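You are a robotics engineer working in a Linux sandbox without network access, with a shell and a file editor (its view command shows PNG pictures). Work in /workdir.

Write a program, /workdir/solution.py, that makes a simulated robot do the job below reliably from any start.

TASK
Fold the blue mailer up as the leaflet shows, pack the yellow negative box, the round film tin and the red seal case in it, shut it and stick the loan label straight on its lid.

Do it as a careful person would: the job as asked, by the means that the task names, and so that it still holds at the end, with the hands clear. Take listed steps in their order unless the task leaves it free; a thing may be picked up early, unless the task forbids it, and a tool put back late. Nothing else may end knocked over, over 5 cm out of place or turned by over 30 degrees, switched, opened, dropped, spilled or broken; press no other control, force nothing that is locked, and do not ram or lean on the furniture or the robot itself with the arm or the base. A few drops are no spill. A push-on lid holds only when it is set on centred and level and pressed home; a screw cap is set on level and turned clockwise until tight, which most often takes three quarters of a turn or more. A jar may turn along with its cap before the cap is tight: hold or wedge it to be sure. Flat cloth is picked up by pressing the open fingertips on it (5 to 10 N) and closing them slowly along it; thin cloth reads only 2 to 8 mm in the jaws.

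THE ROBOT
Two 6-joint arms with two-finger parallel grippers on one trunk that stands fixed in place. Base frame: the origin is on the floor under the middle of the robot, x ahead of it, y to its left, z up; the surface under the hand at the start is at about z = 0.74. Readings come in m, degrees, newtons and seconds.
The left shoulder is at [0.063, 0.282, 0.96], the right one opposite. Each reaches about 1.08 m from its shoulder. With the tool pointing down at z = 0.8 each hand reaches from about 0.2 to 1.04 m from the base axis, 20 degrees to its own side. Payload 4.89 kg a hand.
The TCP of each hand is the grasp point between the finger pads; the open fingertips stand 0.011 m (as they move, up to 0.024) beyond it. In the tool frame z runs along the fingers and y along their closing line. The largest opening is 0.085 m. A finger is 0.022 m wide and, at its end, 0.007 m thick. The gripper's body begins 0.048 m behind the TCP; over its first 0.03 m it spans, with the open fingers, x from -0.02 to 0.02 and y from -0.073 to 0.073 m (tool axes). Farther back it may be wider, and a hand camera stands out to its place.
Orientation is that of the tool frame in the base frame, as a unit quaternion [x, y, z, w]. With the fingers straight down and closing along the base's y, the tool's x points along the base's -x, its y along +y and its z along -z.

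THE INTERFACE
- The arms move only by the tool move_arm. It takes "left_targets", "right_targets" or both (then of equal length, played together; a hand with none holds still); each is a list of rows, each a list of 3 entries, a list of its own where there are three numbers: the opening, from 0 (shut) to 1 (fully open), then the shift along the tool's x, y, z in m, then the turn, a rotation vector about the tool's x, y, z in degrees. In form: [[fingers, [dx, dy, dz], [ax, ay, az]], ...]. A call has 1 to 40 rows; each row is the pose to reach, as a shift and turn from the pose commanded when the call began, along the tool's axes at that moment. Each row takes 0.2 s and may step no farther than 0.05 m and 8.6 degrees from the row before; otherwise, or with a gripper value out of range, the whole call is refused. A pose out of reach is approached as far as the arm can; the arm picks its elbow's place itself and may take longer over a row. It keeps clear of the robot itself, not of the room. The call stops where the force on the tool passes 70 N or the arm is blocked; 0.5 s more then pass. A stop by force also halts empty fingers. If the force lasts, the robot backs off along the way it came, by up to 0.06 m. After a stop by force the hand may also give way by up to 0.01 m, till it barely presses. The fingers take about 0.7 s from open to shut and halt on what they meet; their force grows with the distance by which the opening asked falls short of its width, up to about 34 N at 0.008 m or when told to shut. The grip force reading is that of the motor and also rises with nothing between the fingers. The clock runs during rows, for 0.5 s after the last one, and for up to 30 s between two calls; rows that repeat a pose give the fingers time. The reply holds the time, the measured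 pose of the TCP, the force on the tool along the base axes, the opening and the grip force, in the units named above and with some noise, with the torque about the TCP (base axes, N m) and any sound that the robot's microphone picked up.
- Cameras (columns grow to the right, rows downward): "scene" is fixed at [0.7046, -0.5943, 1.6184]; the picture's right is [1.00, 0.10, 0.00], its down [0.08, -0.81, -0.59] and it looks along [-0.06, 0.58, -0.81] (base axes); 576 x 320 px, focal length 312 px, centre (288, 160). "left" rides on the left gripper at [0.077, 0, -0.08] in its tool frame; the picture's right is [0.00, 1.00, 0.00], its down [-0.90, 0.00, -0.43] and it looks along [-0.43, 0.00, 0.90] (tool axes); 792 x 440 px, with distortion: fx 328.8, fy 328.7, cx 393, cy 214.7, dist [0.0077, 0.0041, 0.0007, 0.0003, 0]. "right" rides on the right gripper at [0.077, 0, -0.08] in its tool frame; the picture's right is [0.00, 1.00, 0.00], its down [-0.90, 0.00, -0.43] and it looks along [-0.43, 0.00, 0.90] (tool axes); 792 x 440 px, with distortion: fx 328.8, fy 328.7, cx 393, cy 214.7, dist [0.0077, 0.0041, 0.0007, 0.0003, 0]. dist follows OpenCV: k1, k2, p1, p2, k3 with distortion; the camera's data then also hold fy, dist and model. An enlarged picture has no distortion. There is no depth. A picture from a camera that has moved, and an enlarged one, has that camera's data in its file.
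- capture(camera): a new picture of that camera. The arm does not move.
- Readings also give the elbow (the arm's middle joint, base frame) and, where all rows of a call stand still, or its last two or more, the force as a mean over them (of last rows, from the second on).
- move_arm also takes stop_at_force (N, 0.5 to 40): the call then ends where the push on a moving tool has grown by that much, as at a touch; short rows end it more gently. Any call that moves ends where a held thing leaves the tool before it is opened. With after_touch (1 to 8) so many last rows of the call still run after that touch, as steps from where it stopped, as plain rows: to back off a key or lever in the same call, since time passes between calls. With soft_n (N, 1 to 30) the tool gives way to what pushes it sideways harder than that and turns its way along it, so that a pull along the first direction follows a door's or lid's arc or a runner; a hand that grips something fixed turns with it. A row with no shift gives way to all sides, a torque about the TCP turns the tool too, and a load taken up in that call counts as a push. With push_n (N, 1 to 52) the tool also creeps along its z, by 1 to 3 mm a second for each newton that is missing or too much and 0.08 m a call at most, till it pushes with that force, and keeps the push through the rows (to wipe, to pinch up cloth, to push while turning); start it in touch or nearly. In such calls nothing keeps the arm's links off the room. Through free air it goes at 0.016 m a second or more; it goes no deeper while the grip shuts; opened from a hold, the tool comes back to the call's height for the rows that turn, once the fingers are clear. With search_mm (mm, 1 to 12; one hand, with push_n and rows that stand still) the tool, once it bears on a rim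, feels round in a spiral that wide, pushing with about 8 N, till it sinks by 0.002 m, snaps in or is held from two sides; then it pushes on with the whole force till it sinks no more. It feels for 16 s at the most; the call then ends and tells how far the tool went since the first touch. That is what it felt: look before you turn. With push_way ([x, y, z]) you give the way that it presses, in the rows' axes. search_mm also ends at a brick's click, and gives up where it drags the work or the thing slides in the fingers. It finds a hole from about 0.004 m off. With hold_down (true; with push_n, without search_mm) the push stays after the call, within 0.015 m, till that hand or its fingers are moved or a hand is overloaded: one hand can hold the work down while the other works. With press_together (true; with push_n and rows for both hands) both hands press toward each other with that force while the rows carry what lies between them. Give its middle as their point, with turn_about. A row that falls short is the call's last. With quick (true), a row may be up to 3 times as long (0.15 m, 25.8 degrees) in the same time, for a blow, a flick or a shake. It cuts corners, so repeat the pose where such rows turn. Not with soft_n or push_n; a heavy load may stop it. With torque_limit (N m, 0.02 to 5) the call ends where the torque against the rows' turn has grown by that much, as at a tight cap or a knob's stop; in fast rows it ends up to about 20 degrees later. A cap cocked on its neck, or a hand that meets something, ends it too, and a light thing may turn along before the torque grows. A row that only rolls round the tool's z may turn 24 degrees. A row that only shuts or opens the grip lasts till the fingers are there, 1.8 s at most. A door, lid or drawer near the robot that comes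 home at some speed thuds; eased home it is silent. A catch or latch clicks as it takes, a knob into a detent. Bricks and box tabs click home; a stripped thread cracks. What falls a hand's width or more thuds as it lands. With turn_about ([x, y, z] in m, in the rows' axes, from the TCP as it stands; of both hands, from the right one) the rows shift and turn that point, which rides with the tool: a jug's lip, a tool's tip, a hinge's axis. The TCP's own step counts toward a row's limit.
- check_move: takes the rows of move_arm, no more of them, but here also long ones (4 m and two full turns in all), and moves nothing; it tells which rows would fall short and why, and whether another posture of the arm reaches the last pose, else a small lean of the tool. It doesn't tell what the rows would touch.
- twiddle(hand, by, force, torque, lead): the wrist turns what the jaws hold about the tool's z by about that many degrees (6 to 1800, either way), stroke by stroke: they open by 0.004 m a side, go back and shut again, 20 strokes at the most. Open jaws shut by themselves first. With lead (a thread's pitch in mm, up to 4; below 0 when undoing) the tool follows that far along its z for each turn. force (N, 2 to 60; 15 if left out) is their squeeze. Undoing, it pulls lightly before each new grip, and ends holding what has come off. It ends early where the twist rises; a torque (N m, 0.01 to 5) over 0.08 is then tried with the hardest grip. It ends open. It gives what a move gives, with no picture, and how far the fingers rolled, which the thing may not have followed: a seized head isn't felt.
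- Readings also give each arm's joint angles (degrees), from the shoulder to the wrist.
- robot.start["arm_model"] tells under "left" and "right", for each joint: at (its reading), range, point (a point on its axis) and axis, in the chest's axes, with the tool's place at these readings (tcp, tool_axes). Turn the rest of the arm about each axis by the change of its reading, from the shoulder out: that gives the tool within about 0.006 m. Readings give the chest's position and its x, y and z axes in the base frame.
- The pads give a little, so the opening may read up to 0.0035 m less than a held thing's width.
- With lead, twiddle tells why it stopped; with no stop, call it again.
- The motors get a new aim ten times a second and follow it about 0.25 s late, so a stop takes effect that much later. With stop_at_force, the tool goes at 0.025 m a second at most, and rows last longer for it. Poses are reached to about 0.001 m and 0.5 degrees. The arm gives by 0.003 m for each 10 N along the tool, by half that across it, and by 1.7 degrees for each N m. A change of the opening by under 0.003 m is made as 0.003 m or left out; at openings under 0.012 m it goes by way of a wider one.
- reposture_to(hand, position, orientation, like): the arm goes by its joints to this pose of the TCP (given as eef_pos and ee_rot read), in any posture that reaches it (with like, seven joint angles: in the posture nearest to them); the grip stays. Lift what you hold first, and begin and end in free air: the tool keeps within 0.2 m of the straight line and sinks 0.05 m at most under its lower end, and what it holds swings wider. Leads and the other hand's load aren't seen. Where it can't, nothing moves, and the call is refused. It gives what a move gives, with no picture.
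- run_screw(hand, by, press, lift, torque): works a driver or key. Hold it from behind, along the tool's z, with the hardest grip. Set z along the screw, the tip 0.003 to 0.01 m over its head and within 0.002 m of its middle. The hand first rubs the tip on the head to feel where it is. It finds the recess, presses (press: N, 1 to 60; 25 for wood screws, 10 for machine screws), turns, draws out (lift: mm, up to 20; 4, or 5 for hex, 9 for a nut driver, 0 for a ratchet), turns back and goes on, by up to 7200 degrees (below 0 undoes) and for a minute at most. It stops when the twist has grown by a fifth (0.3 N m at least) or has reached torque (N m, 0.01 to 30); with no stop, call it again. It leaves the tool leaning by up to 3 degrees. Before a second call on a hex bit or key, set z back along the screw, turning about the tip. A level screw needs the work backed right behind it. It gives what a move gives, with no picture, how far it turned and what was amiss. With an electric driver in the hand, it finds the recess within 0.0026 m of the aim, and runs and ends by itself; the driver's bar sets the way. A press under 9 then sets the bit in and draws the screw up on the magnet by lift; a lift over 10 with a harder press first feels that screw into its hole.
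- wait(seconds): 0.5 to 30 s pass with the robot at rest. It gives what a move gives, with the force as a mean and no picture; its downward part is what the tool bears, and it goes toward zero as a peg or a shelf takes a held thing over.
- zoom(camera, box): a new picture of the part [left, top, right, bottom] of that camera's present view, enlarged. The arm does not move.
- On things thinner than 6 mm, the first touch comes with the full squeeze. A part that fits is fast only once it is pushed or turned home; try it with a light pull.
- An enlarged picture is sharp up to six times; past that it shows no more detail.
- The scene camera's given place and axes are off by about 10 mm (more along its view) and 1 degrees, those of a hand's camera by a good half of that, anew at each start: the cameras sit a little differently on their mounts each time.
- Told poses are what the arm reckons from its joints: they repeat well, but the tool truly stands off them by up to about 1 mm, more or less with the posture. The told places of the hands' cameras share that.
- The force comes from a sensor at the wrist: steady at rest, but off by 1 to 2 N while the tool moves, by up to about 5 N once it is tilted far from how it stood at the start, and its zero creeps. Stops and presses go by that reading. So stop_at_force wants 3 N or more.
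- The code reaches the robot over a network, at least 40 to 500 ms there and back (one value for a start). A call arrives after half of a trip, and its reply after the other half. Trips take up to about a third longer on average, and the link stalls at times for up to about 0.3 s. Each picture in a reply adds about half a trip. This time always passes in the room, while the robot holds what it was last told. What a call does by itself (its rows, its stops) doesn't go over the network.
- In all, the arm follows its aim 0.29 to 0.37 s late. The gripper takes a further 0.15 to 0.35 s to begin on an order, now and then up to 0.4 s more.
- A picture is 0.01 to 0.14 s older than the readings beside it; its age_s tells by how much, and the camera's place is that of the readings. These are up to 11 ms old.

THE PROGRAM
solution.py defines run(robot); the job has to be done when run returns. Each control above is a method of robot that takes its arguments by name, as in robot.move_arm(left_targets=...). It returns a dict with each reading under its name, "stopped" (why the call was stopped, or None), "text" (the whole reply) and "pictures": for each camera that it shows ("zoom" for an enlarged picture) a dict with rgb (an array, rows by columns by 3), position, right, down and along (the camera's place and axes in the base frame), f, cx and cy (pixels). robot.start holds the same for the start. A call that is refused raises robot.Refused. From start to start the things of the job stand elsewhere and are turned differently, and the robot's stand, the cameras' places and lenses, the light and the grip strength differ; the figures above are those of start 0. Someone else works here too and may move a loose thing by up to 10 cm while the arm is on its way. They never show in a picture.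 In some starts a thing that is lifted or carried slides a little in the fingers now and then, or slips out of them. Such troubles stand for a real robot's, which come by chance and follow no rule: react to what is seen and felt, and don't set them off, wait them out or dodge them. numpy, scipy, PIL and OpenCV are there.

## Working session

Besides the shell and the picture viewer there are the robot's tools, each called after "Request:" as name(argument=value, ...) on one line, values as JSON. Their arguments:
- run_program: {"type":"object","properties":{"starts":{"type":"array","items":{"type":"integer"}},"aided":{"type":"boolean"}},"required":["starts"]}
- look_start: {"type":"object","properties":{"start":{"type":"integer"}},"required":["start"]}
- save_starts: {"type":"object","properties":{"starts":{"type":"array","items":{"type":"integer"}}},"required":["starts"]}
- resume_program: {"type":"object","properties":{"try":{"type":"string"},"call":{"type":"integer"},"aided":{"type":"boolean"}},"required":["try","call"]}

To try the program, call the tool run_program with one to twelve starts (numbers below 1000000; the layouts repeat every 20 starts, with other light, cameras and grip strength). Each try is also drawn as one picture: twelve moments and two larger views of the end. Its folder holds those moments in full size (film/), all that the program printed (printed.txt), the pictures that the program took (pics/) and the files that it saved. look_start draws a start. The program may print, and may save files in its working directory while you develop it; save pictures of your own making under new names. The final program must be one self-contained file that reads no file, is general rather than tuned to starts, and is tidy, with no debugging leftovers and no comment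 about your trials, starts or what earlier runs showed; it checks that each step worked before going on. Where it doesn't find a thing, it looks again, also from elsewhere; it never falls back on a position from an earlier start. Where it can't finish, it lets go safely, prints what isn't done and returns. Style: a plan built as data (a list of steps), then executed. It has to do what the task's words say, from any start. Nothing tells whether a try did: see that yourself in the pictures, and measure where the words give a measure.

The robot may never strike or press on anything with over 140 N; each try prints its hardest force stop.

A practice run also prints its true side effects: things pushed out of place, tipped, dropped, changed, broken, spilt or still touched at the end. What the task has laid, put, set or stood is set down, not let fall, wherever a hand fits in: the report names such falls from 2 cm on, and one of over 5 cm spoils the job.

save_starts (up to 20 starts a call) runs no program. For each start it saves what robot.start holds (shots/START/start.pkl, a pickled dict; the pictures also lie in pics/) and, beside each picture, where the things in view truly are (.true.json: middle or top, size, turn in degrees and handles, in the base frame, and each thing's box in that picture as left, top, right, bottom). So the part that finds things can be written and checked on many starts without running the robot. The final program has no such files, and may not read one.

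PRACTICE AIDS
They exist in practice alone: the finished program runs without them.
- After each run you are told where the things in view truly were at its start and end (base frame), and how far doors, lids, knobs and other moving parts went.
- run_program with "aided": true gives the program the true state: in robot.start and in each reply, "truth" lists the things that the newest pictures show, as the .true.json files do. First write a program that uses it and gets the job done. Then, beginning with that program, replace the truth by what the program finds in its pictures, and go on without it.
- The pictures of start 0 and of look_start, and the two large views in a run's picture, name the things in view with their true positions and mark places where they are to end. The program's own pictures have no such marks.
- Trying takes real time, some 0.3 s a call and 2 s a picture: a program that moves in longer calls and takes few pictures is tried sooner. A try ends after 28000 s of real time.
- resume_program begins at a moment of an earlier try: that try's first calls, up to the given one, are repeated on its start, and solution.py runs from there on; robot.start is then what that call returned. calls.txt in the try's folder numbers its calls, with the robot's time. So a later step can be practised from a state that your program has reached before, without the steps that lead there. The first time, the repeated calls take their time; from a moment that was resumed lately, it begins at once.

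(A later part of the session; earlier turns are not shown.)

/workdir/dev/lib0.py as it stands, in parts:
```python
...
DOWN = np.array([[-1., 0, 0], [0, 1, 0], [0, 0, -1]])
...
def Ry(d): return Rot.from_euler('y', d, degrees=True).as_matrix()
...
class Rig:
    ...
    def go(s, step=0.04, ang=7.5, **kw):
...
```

View /workdir/runs/002_start0/film.png

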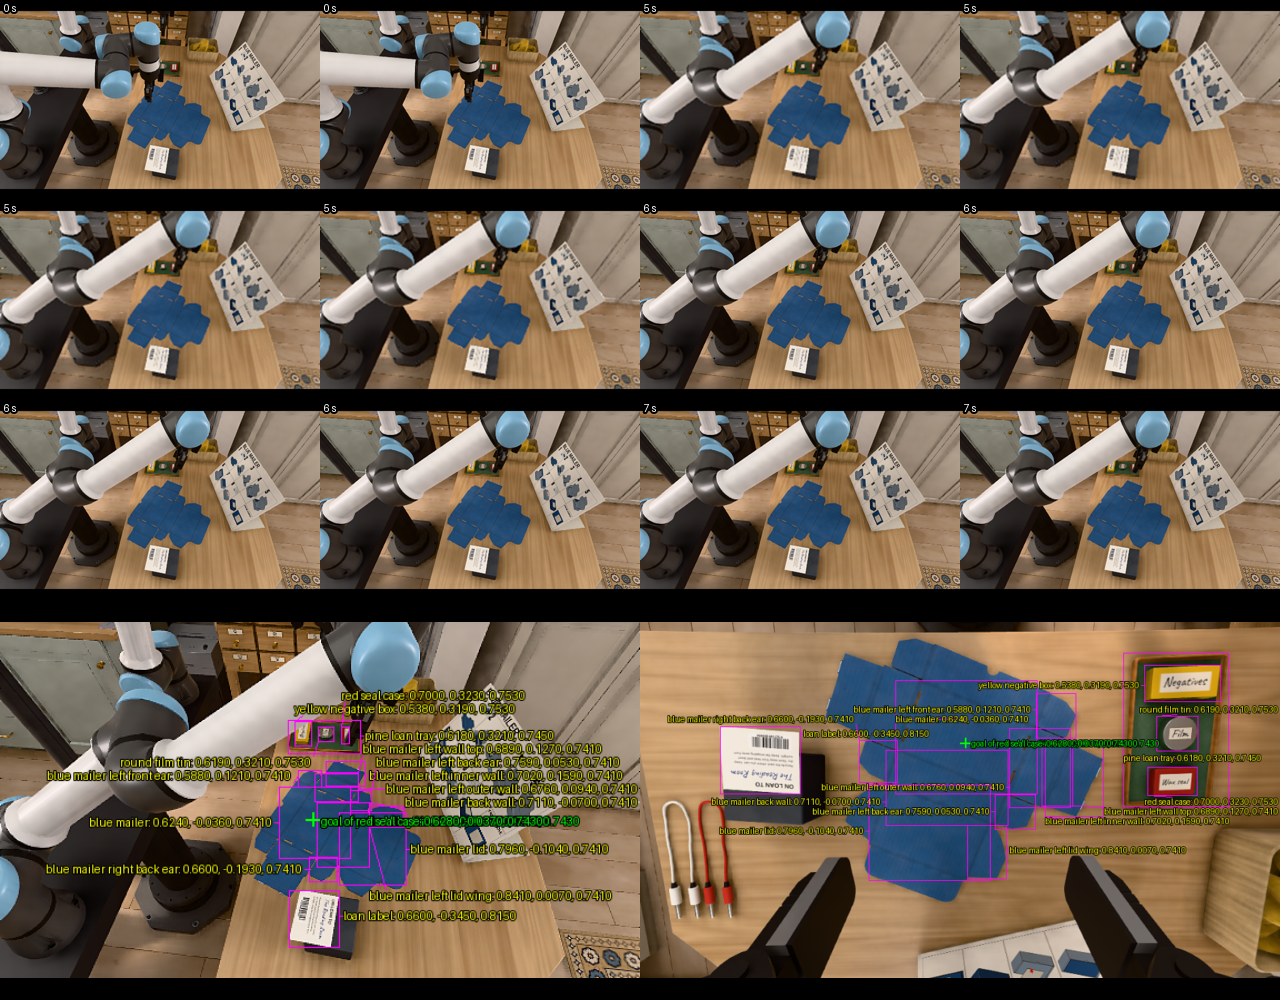

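View /workdir/runs/002_start0/pics/002_right.png

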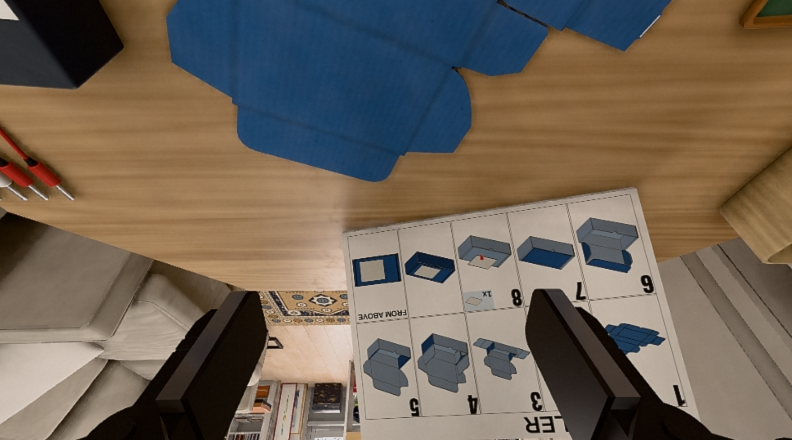

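View /workdir/runs/002_start0/pics/004_zoom.png

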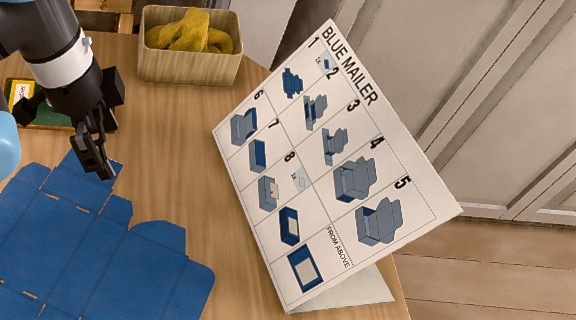

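View /workdir/runs/002_start0/pics/007_right.png

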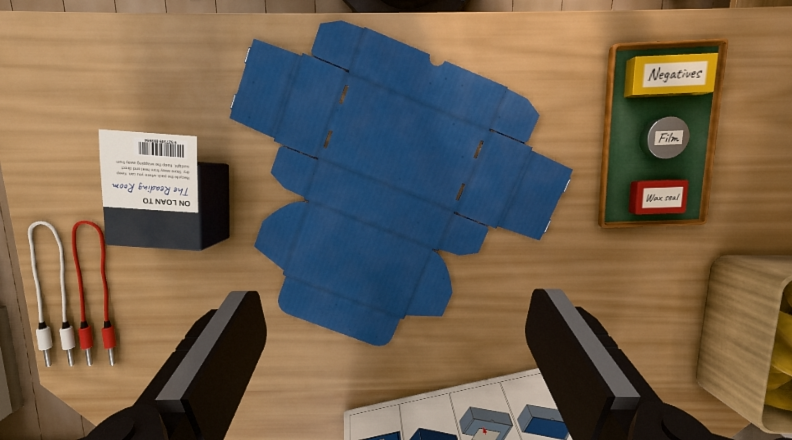

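View /workdir/runs/002_start0/pics/008_zoom.png

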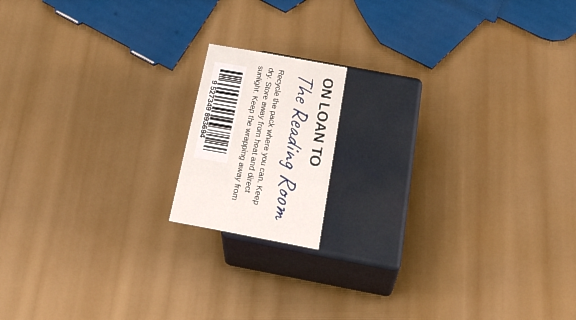

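```bash
cd /workdir; cat dev/lib0.py - > solution.py <<'E'
def run(robot):
    rig = Rig(robot)
    r = rig.go(right=([0.76, 0.02, 1.05], Ry(-25)@DOWN, 1))
    r = rig.go(right=([0.74, 0.05, 1.12], Ry(-5)@DOWN, 1))
    r = rig.go(right=([0.70, 0.03, 1.06], Ry(-45)@DOWN, 1))
    r = robot.capture(camera='right')
    for box in ([250,30,450,140],[400,30,600,140],[250,120,450,230],[400,120,600,230],[250,200,450,310],[400,200,600,310]):
        r = robot.zoom(camera='right', box=box)
    r = rig.go(right=([0.78, -0.06, 1.15], Ry(25.5)@DOWN, 1))
    r = robot.capture(camera='right')
    for box in ([220,20,420,131],[400,20,600,131],[220,110,420,221],[400,110,600,221],[220,200,420,311],[380,200,580,311]):
        r = robot.zoom(camera='right', box=box)
    # low view on the blank and feeder
    r = rig.go(right=([0.60, -0.1, 1.0], DOWN, 1))
    r = rig.go(right=([0.38, -0.2, 0.86], Ry(-45)@DOWN, 1))
    r = robot.capture(camera='right')
    r = rig.go(right=([0.38, -0.2, 0.80], Ry(-60)@DOWN, 1))
    print(r['text'])
    r = robot.capture(camera='right')
    r = robot.zoom(camera='right', box=[150,100,400,240])
    r = robot.zoom(camera='right', box=[350,100,650,270])
E
```

```text
(no output)
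```

Request:
run_program(starts=[0], aided=true)

```text
start 0: the program ran to its end; ended at 22 s after 25 calls; force stops 1, the hardest at 76 N; side effects: none; picture: runs/003_start0/film.png
truly, at the start (base frame, m): blue mailer middle [0.624, -0.036, 0.741], turned -112.0 degrees; yellow negative box middle [0.538, 0.319, 0.753], turned 92.0 degrees; blue mailer inside top [0.628, -0.037, 0.743], turned -112.0 degrees; round film tin middle [0.619, 0.321, 0.753], turned 92.0 degrees; red seal case middle [0.7, 0.323, 0.753], turned 92.0 degrees; loan label middle [0.66, -0.345, 0.815], turned -94.0 degrees; blue mailer right outer wall middle [0.572, -0.166, 0.741], turned to 0.0 degrees (shut 90.0, open 0.0); blue mailer right back ear middle [0.66, -0.193, 0.741], turned to 0.0 degrees (shut 90.0, open 0.0); blue mailer right wall top middle [0.559, -0.198, 0.741], turned to 0.0 degrees (shut 90.0, open 0.0); blue mailer right inner wall middle [0.547, -0.23, 0.741], turned to 0.0 degrees (shut 90.0, open 0.0); blue mailer back wall middle [0.711, -0.07, 0.741], turned to -0.0 degrees (shut 90.0, open 0.0); blue mailer right front ear middle [0.49, -0.124, 0.741], turned to -0.0 degrees (shut 90.0, open 0.0); pine loan tray middle [0.618, 0.321, 0.745], turned 92.0 degrees; blue mailer front wall middle [0.538, -0.001, 0.741], turned to 0.0 degrees (shut 90.0, open 0.0); blue mailer right lid wing middle [0.752, -0.216, 0.741], turned to 0.0 degrees (shut 90.0, open 0.0); blue mailer lid middle [0.796, -0.104, 0.741], turned to 0.0 degrees (shut 90.0, open 0.0)
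truly, at the end (base frame, m): blue mailer middle [0.616, -0.041, 0.742], turned -112.0 degrees; yellow negative box middle [0.538, 0.319, 0.753], turned 92.0 degrees; blue mailer inside top [0.619, -0.042, 0.743], turned -112.0 degrees; round film tin middle [0.619, 0.321, 0.753], turned 92.0 degrees; red seal case middle [0.7, 0.323, 0.753], turned 92.0 degrees; loan label middle [0.66, -0.345, 0.815], turned -94.0 degrees; blue mailer right front ear middle [0.481, -0.13, 0.742], turned to 0.0 degrees (shut 90.0, open 0.0); blue mailer right wall top middle [0.55, -0.203, 0.742], turned to -0.2 degrees (shut 90.0, open 0.0); blue mailer right outer wall middle [0.563, -0.171, 0.742], turned to 0.0 degrees (shut 90.0, open 0.0); blue mailer right inner wall middle [0.538, -0.235, 0.742], turned to 0.2 degrees (shut 90.0, open 0.0); blue mailer front wall middle [0.529, -0.006, 0.742], turned to 0.0 degrees (shut 90.0, open 0.0); blue mailer right back ear middle [0.651, -0.198, 0.742], turned to 0.1 degrees (shut 90.0, open 0.0); blue mailer back wall middle [0.702, -0.076, 0.742], turned to -0.0 degrees (shut 90.0, open 0.0); blue patch plug middle [0.681, -0.155, 0.597], turned -90.0 degrees; blue mailer right lid wing middle [0.743, -0.222, 0.742], turned to 0.0 degrees (shut 90.0, open 0.0); blue patch plug middle [0.681, -0.189, 0.597], turned -90.0 degrees
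truly, parts that move: blue mailer right outer wall turns from 90 (shut) to 0 (open) degrees: 0 at the start, 0 to 0 on the way, 0 at the end; blue mailer right back ear turns from 90 (shut) to 0 (open) degrees: 0 at the start, 0 to 0.1 on the way, 0.1 at the end; blue mailer right wall top turns from 90 (shut) to 0 (open) degrees: 0 at the start, -0.2 to 0 on the way, -0.2 at the end; blue mailer right inner wall turns from 90 (shut) to 0 (open) degrees: 0 at the start, 0 to 0.2 on the way, 0.2 at the end; blue mailer back wall turns from 90 (shut) to 0 (open) degrees: -0 at the start, -0 to -0 on the way, -0 at the end; blue mailer right front ear turns from 90 (shut) to 0 (open) degrees: -0 at the start, -0 to -0 on the way, 0 at the end; blue mailer front wall turns from 90 (shut) to 0 (open) degrees: 0 at the start, 0 to 0 on the way, 0 at the end; blue mailer right lid wing turns from 90 (shut) to 0 (open) degrees: 0 at the start, 0 to 0 on the way, 0 at the end
clock: 21.0
left_eef_pos: [0.6222, 0.2976, 1.0567]
left_ee_rot: [0.0, 1.0, 0.0, 0.0]
left_wrist_force: [-0.5, -0.2, 0.4]
left_moment: [0.01, -0.07, -0.01]
left_width: 0.0853
left_grasp_force: 0.1
left_joint angles: [-1.2, 10.3, 0.0, 91.4, 101.8, 90.0, -1.2]
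left_elbow: [0.1359, 0.4148, 1.3782]
right_eef_pos: [0.4768, -0.1694, 0.7673]
right_ee_rot: [0.0, 0.859, 0.006, 0.512]
right_wrist_force: [-0.7, -0.3, 0.7]
right_moment: [0.01, 0.14, 0.09]
right_width: 0.0853
right_grasp_force: 0.1
right_joint angles: [25.9, 61.1, 0.0, 138.5, 258.8, 112.1, 13.3]
right_elbow: [0.391, -0.2511, 1.1658]
right hand out of reach, approached as far as the arm can: row 2 (row 2: the arm would meet the robot's body; short by 0.035 m and 1.0 degrees)
right joints allow a turn about the tool's z of: [160.0, -180.0]
chest position: [-0.0001, -0.0001, 0.9599]
chest axes: [[1.0, 0.0, 0.0], [0.0, 1.0, 0.0], [0.0, 0.0, 1.0]]
stops so far: 1, the hardest at 76 N
```

```bash
cd /workdir; ls runs/003_start0/pics/*.png; cat > dev/mont.py <<'E'
import sys,cv2,numpy as np,os
def mont(files,out,cols=2,rot=False,scale=1.0,label=True):
    ims=[]
    for f in files:
        im=cv2.imread(f)
        if rot: im=im[::-1,::-1].copy()
        if scale!=1: im=cv2.resize(im,None,fx=scale,fy=scale,interpolation=cv2.INTER_AREA if scale<1 else cv2.INTER_CUBIC)
        if label: cv2.putText(im,os.path.basename(f)[:-4],(4,16),0,0.5,(0,255,255),1)
        ims.append(im)
    H=max(i.shape[0] for i in ims);W=max(i.shape[1] for i in ims)
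    ims=[cv2.copyMakeBorder(i,0,H-i.shape[0],0,W-i.shape[1],0) for i in ims]
    while len(ims)%cols: ims.append(np.zeros_like(ims[0]))
    cv2.imwrite(out,np.vstack([np.hstack(ims[r:r+cols]) for r in range(0,len(ims),cols)]))
if __name__=='__main__':
    a=sys.argv[1:]
    rot='-r' in a; a=[x for x in a if x!='-r']
    mont(a[3:],a[0],int(a[1]),rot,float(a[2]))
E
P=runs/003_start0/pics; python3 dev/mont.py view/a.png 2 1 -r $P/004_right.png $P/00[5-9]_zoom.png $P/010_zoom.png;  python3 dev/mont.py view/b.png 2 1 $P/01[3-8]_zoom.png; python3 dev/mont.py view/c.png 2 1 $P/012_right.png $P/02*.png
```

```text
runs/003_start0/pics/000_left.png
runs/003_start0/pics/000_right.png
runs/003_start0/pics/000_scene.png
runs/003_start0/pics/005_right.png
runs/003_start0/pics/006_zoom.png
runs/003_start0/pics/007_zoom.png
runs/003_start0/pics/008_zoom.png
runs/003_start0/pics/009_zoom.png
runs/003_start0/pics/010_zoom.png
runs/003_start0/pics/011_zoom.png
runs/003_start0/pics/014_right.png
runs/003_start0/pics/015_zoom.png
runs/003_start0/pics/016_zoom.png
runs/003_start0/pics/017_zoom.png
runs/003_start0/pics/018_zoom.png
runs/003_start0/pics/019_zoom.png
runs/003_start0/pics/020_zoom.png
runs/003_start0/pics/024_right.png
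runs/003_start0/pics/026_right.png
runs/003_start0/pics/027_zoom.png
runs/003_start0/pics/028_zoom.png[ WARN:0@0.035] global loadsave.cpp:275 findDecoder imread_('runs/003_start0/pics/004_right.png'): can't open/read file: check file path/integrity
Traceback (most recent call last):
  File "/workdir/dev/mont.py", line 17, in <module>
    mont(a[3:],a[0],int(a[1]),rot,float(a[2]))
    ~~~~^^^^^^^^^^^^^^^^^^^^^^^^^^^^^^^^^^^^^^
  File "/workdir/dev/mont.py", line 6, in mont
    if rot: im=im[::-1,::-1].copy()
               ~~^^^^^^^^^^^
TypeError: 'NoneType' object is not subscriptable
[ WARN:0@0.022] global loadsave.cpp:275 findDecoder imread_('runs/003_start0/pics/012_right.png'): can't open/read file: check file path/integrity
Traceback (most recent call last):
  File "/workdir/dev/mont.py", line 17, in <module>
    mont(a[3:],a[0],int(a[1]),rot,float(a[2]))
    ~~~~^^^^^^^^^^^^^^^^^^^^^^^^^^^^^^^^^^^^^^
  File "/workdir/dev/mont.py", line 10, in mont
    H=max(i.shape[0] for i in ims);W=max(i.shape[1] for i in ims)
  File "/workdir/dev/mont.py", line 10, in <genexpr>
    H=max(i.shape[0] for i in ims);W=max(i.shape[1] for i in ims)
          ^^^^^^^
AttributeError: 'NoneType' object has no attribute 'shape'
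```

View /workdir/view/a.png

```text
The path /workdir/view/a.png does not exist. Please provide a valid path.
```

```bash
cd /workdir; P=runs/003_start0/pics; python3 dev/mont.py view/a.png 2 1 -r $P/005_right.png $P/00[6-9]_zoom.png $P/01[01]_zoom.png;  python3 dev/mont.py view/b.png 2 1 $P/01[5-9]_zoom.png $P/020_zoom.png; python3 dev/mont.py view/c.png 2 1 $P/014_right.png $P/02[4-8]*.png
```

```text
(no output)
```

View /workdir/view/a.png

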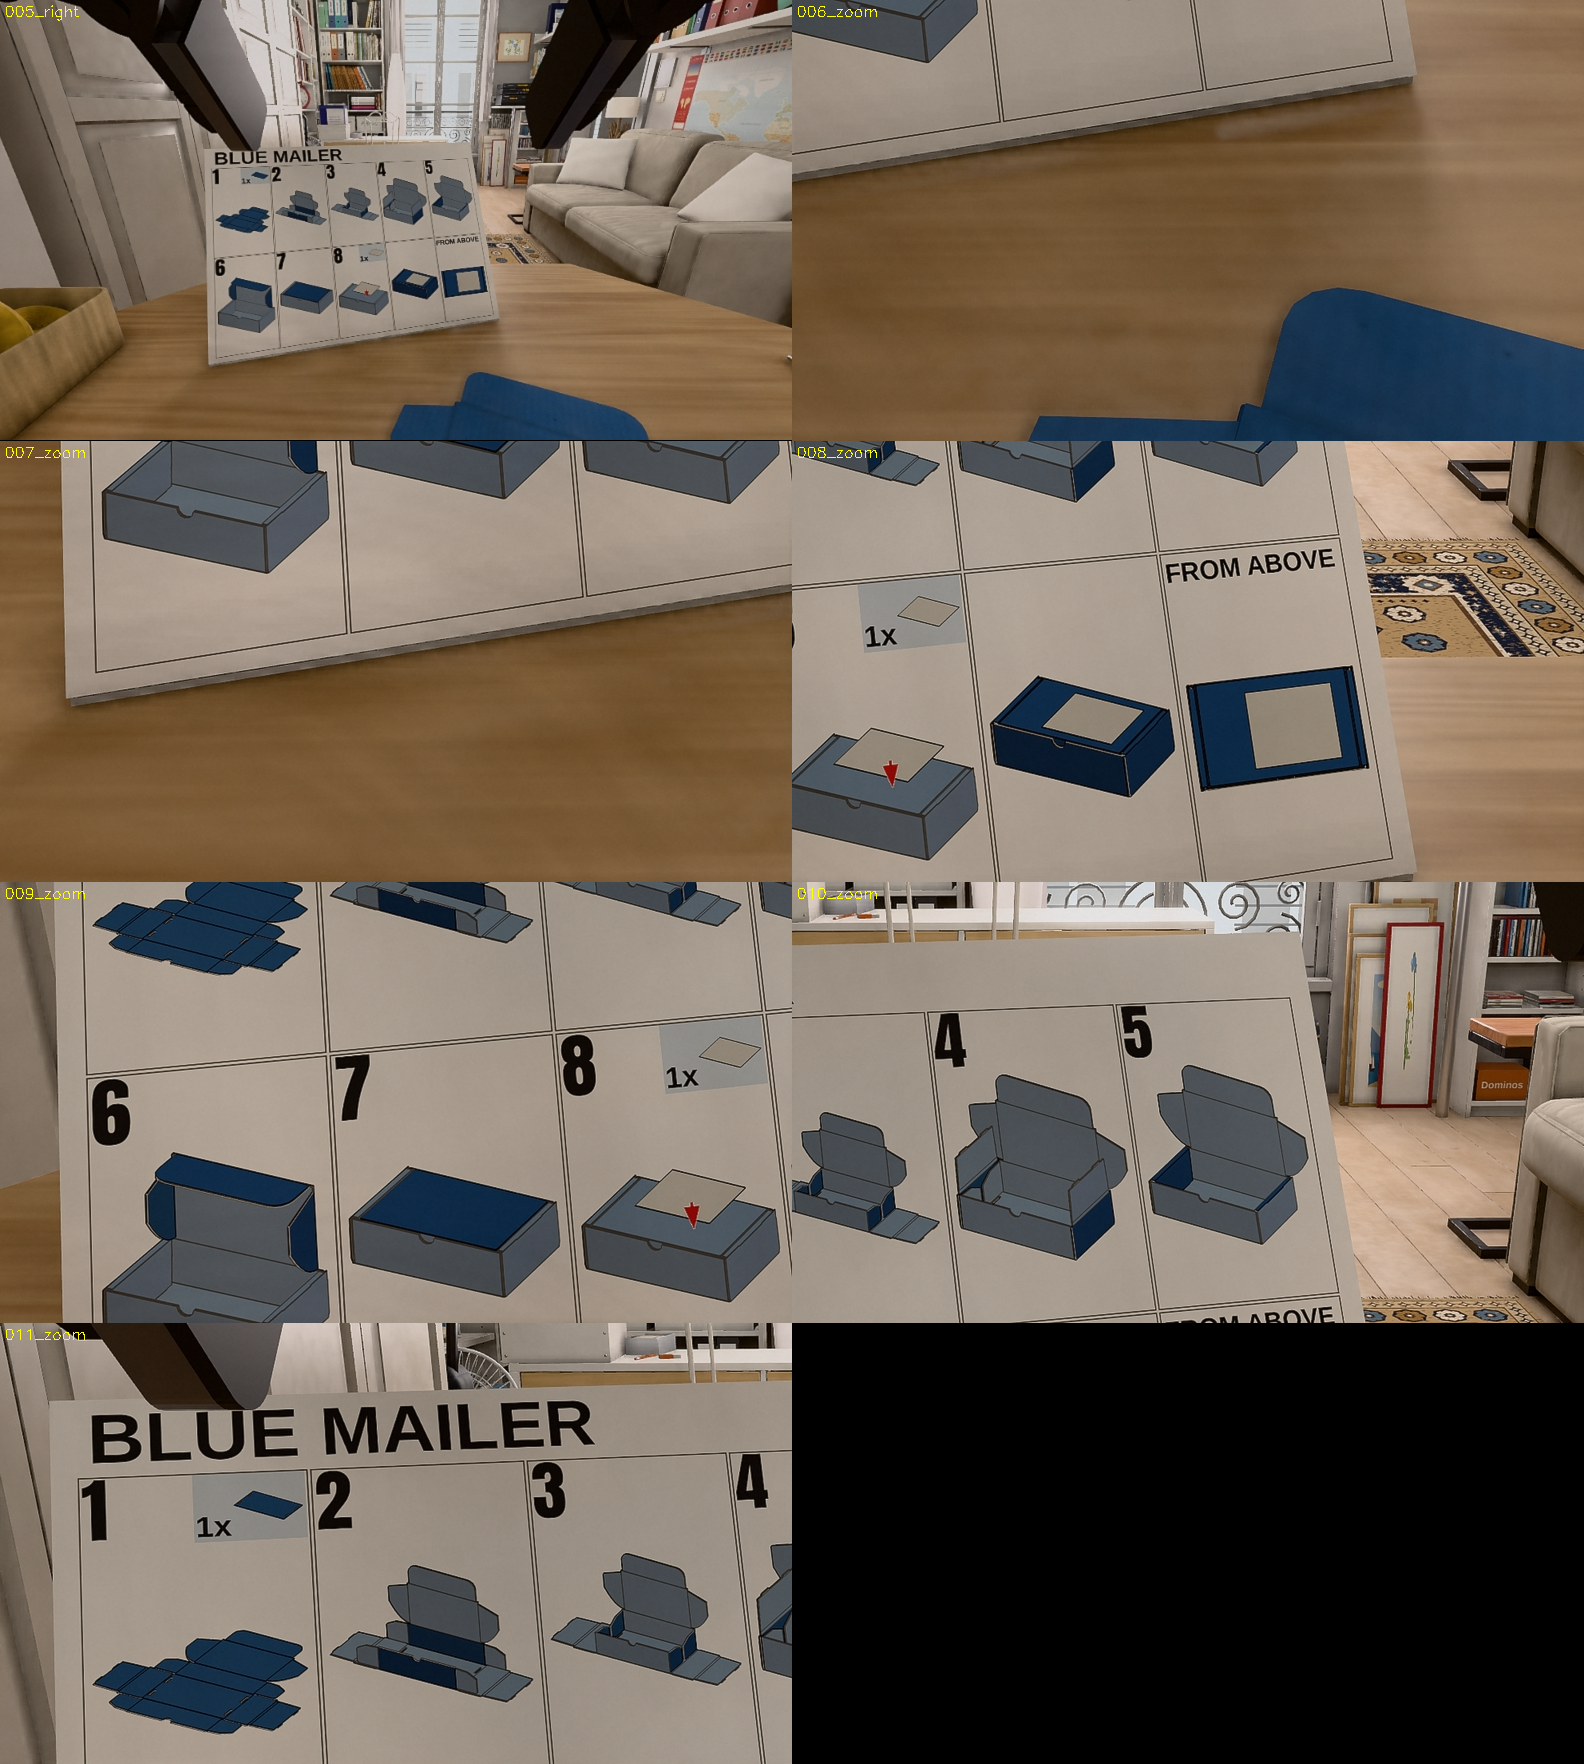

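View /workdir/view/b.png

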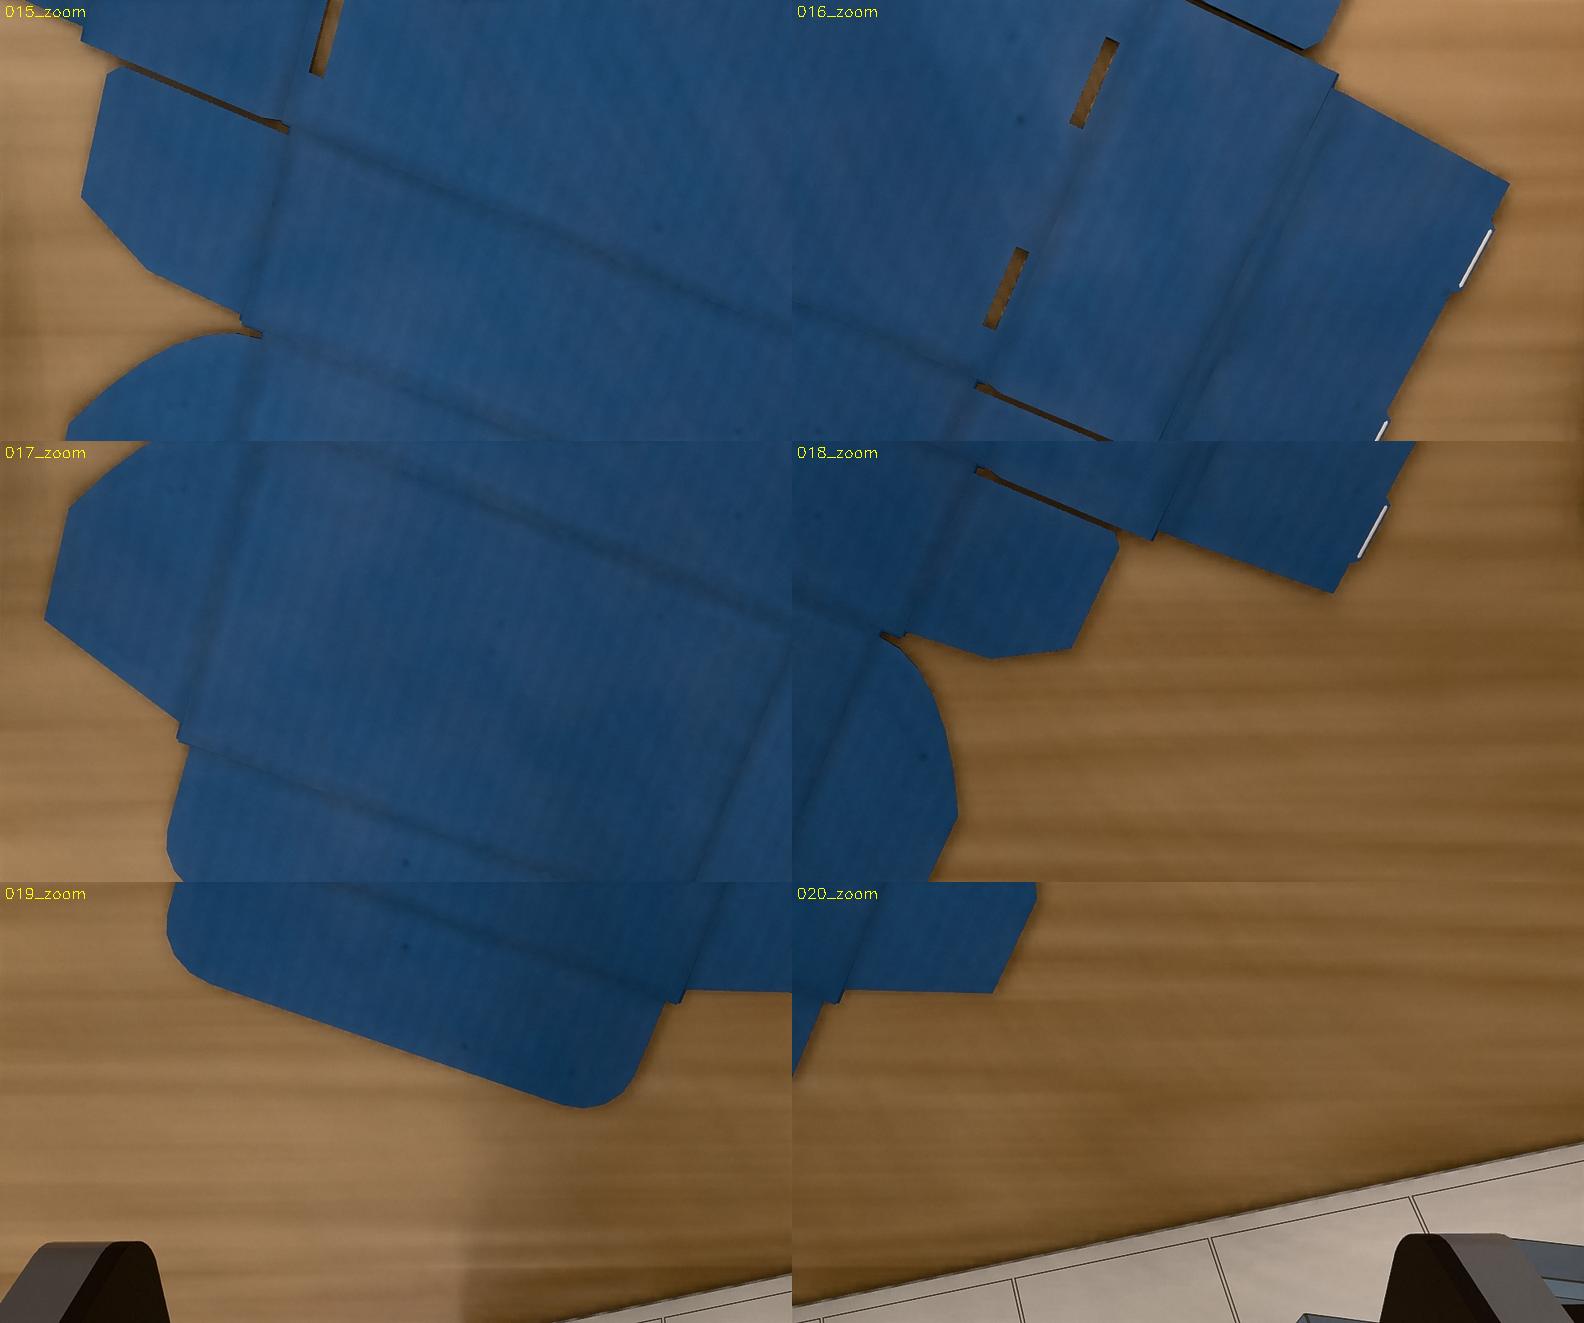

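View /workdir/view/c.png

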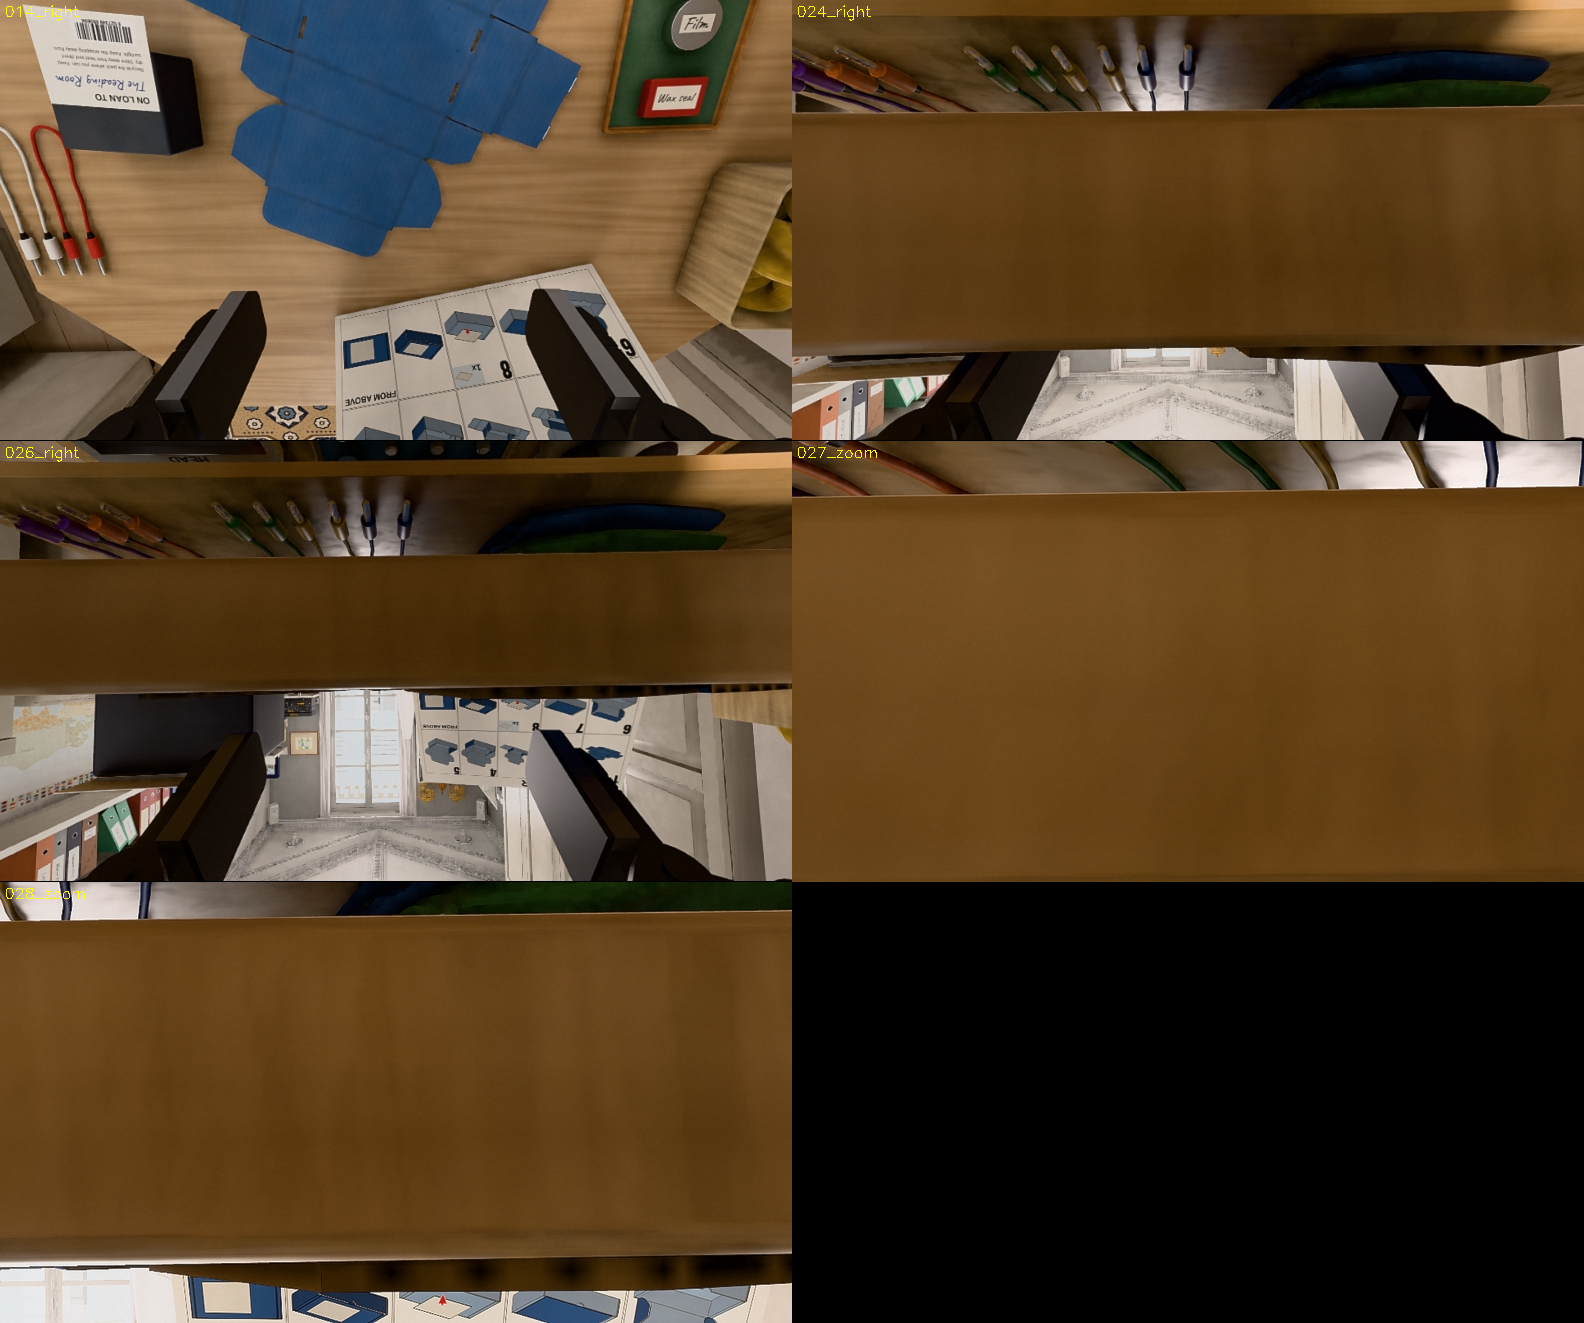

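```bash
cd /workdir; pip list 2>/dev/null | head -30; cat > dev/rect.py <<'E'
import json,cv2,numpy as np
def loadpic(f):
    d=json.load(open(f[:-4]+'.json')); d['rgb']=cv2.imread(f)[:,:,::-1].copy(); return d
def proj(pic,P):
    P=np.asarray(P,float)-np.array(pic['position'])
    z=P@np.array(pic['along']); x=P@np.array(pic['right'])/z; y=P@np.array(pic['down'])/z
    if 'dist' in pic:
        k1,k2,p1,p2,k3=pic['dist']; r2=x*x+y*y; s=1+k1*r2+k2*r2*r2+k3*r2**3
        x,y=x*s+2*p1*x*y+p2*(r2+2*x*x), y*s+p1*(r2+2*y*y)+2*p2*x*y
    return np.stack([pic['cx']+pic['f']*x,pic['cy']+pic.get('fy',pic['f'])*y],-1)
def rect(pic,c,yaw,z,xr,yr,res):
    X,Y=np.meshgrid(np.arange(xr[1],xr[0],-res),np.arange(yr[1],yr[0],-res),indexing='ij')
    a=np.radians(yaw)
    P=np.stack([c[0]+X*np.cos(a)-Y*np.sin(a),c[1]+X*np.sin(a)+Y*np.cos(a),z+0*X],-1)
    uv=proj(pic,P).astype(np.float32)
    return cv2.remap(pic['rgb'],uv[...,0],uv[...,1],cv2.INTER_LINEAR)
E
python3 - <<'E'
import sys; sys.path.insert(0,'dev')
from rect import *
import json,glob
# hinge geometry from truth over all starts
from collections import defaultdict
D=defaultdict(list)
for i in range(20):
    T={}
    for c in ['scene','right','left']:
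        for t in json.load(open(f'shots/{i}/pics/000_{c}.true.json'))['things']: T[t['name']]=t
    m=T['blue mailer']; c=np.array(m['centre'][:2]); a=np.radians(m['yaw']+90)
    R=np.array([[np.cos(a),np.sin(a)],[-np.sin(a),np.cos(a)]])
    for n,t in T.items():
        if 'pivot' in t:
            D[n].append(np.r_[R@(np.array(t['pivot'][:2])-c),R@(np.array(t['centre'][:2])-c)])
        if n=='label feeder': print(i,t['centre'],t['size'],t['yaw'],t['foot_top_z'],T['loan label']['centre'],T['loan label']['yaw'])
for n,v in sorted(D.items()): print(n,len(v),np.round(np.mean(v,0)*1000,1),np.round(np.std(v,0)*1000,1))
p=loadpic('runs/002_start0/pics/007_right.png')
im=rect(p,(0.624,-0.036),-22,0.743,(-0.14,0.31),(-0.26,0.26),0.0004)
for x in range(-120,310,20):
    r=int((0.31-x/1000)/0.0004); cv2.line(im,(0,r),(15,r),(255,255,0),1); cv2.putText(im,str(x),(16,r+4),0,0.4,(255,255,0))
for y in range(-240,260,20):
    r=int((0.26-y/1000)/0.0004); cv2.line(im,(r,0),(r,15),(255,255,0),1); cv2.putText(im,str(y),(r-14,28),0,0.4,(255,255,0))
cv2.imwrite('view/a.png',im[:,:,::-1])
E
```

```text
1 [0.775, -0.293, 0.777] [0.12, 0.118, 0.075] -84.0 [0.74, 0.815] [0.739, -0.297, 0.815] -84.0
5 [0.774, -0.331, 0.777] [0.12, 0.118, 0.075] -88.0 [0.74, 0.815] [0.737, -0.332, 0.815] -88.0
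7 [0.691, -0.426, 0.777] [0.12, 0.118, 0.075] -78.0 [0.74, 0.815] [0.655, -0.434, 0.815] -78.0
14 [0.592, -0.463, 0.777] [0.12, 0.118, 0.075] -84.0 [0.74, 0.815] [0.555, -0.467, 0.815] -84.0
19 [0.71, -0.233, 0.777] [0.12, 0.118, 0.075] -74.0 [0.74, 0.815] [0.674, -0.244, 0.815] -74.0
blue mailer back wall 15 [61.4  0.1 93.1  0.3] [0.5 0.6 0.4 0.7]
blue mailer front wall 15 [-61.6   0.  -92.9   0. ] [0.4 0.4 0.5 0.6]
blue mailer left back ear 4 [ 93.6 104.6  91.7 132.4] [0.2 0.4 0.3 0.5]
blue mailer left front ear 10 [-94.  104.8 -92.  132.3] [0.8 0.5 0.8 0.3]
blue mailer left inner wall 11 [-1.000e-01  1.782e+02 -1.000e-01  2.091e+02] [0.9 0.4 1.1 0.4]
blue mailer left lid wing 2 [182.4  97.7 184.9 121.2] [0.1 0.4 0.1 0.3]
blue mailer left outer wall 4 [  0.3 108.3   0.4 140.1] [0.3 0.3 0.4 0.4]
blue mailer left wall top 7 [  0.2 171.3  -0.  174.9] [0.9 0.3 1.  0.6]
blue mailer lid 6 [124.5   0.4 184.6   0.7] [0.4 0.5 0.4 0.6]
blue mailer right back ear 17 [  93.8 -104.7   91.9 -132.3] [0.5 0.7 0.7 0.7]
blue mailer right front ear 15 [ -93.8 -104.7  -91.8 -132.2] [0.6 0.4 0.7 0.4]
blue mailer right inner wall 18 [-2.000e-01 -1.779e+02 -1.000e-01 -2.092e+02] [1.  0.4 1.1 0.4]
blue mailer right lid wing 7 [ 183.2  -96.8  185.8 -120. ] [0.3 0.9 0.6 1.1]
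blue mailer right outer wall 19 [  -0.  -108.3   -0.2 -140. ] [0.6 0.5 0.8 0.4]
blue mailer right wall top 18 [-1.000e-01 -1.714e+02 -0.000e+00 -1.749e+02] [1.  0.4 0.9 0.4]
blue mailer tuck flap 2 [243.9   1.2 272.2   1.2] [0.4 0.2 0.3 0.3]
```

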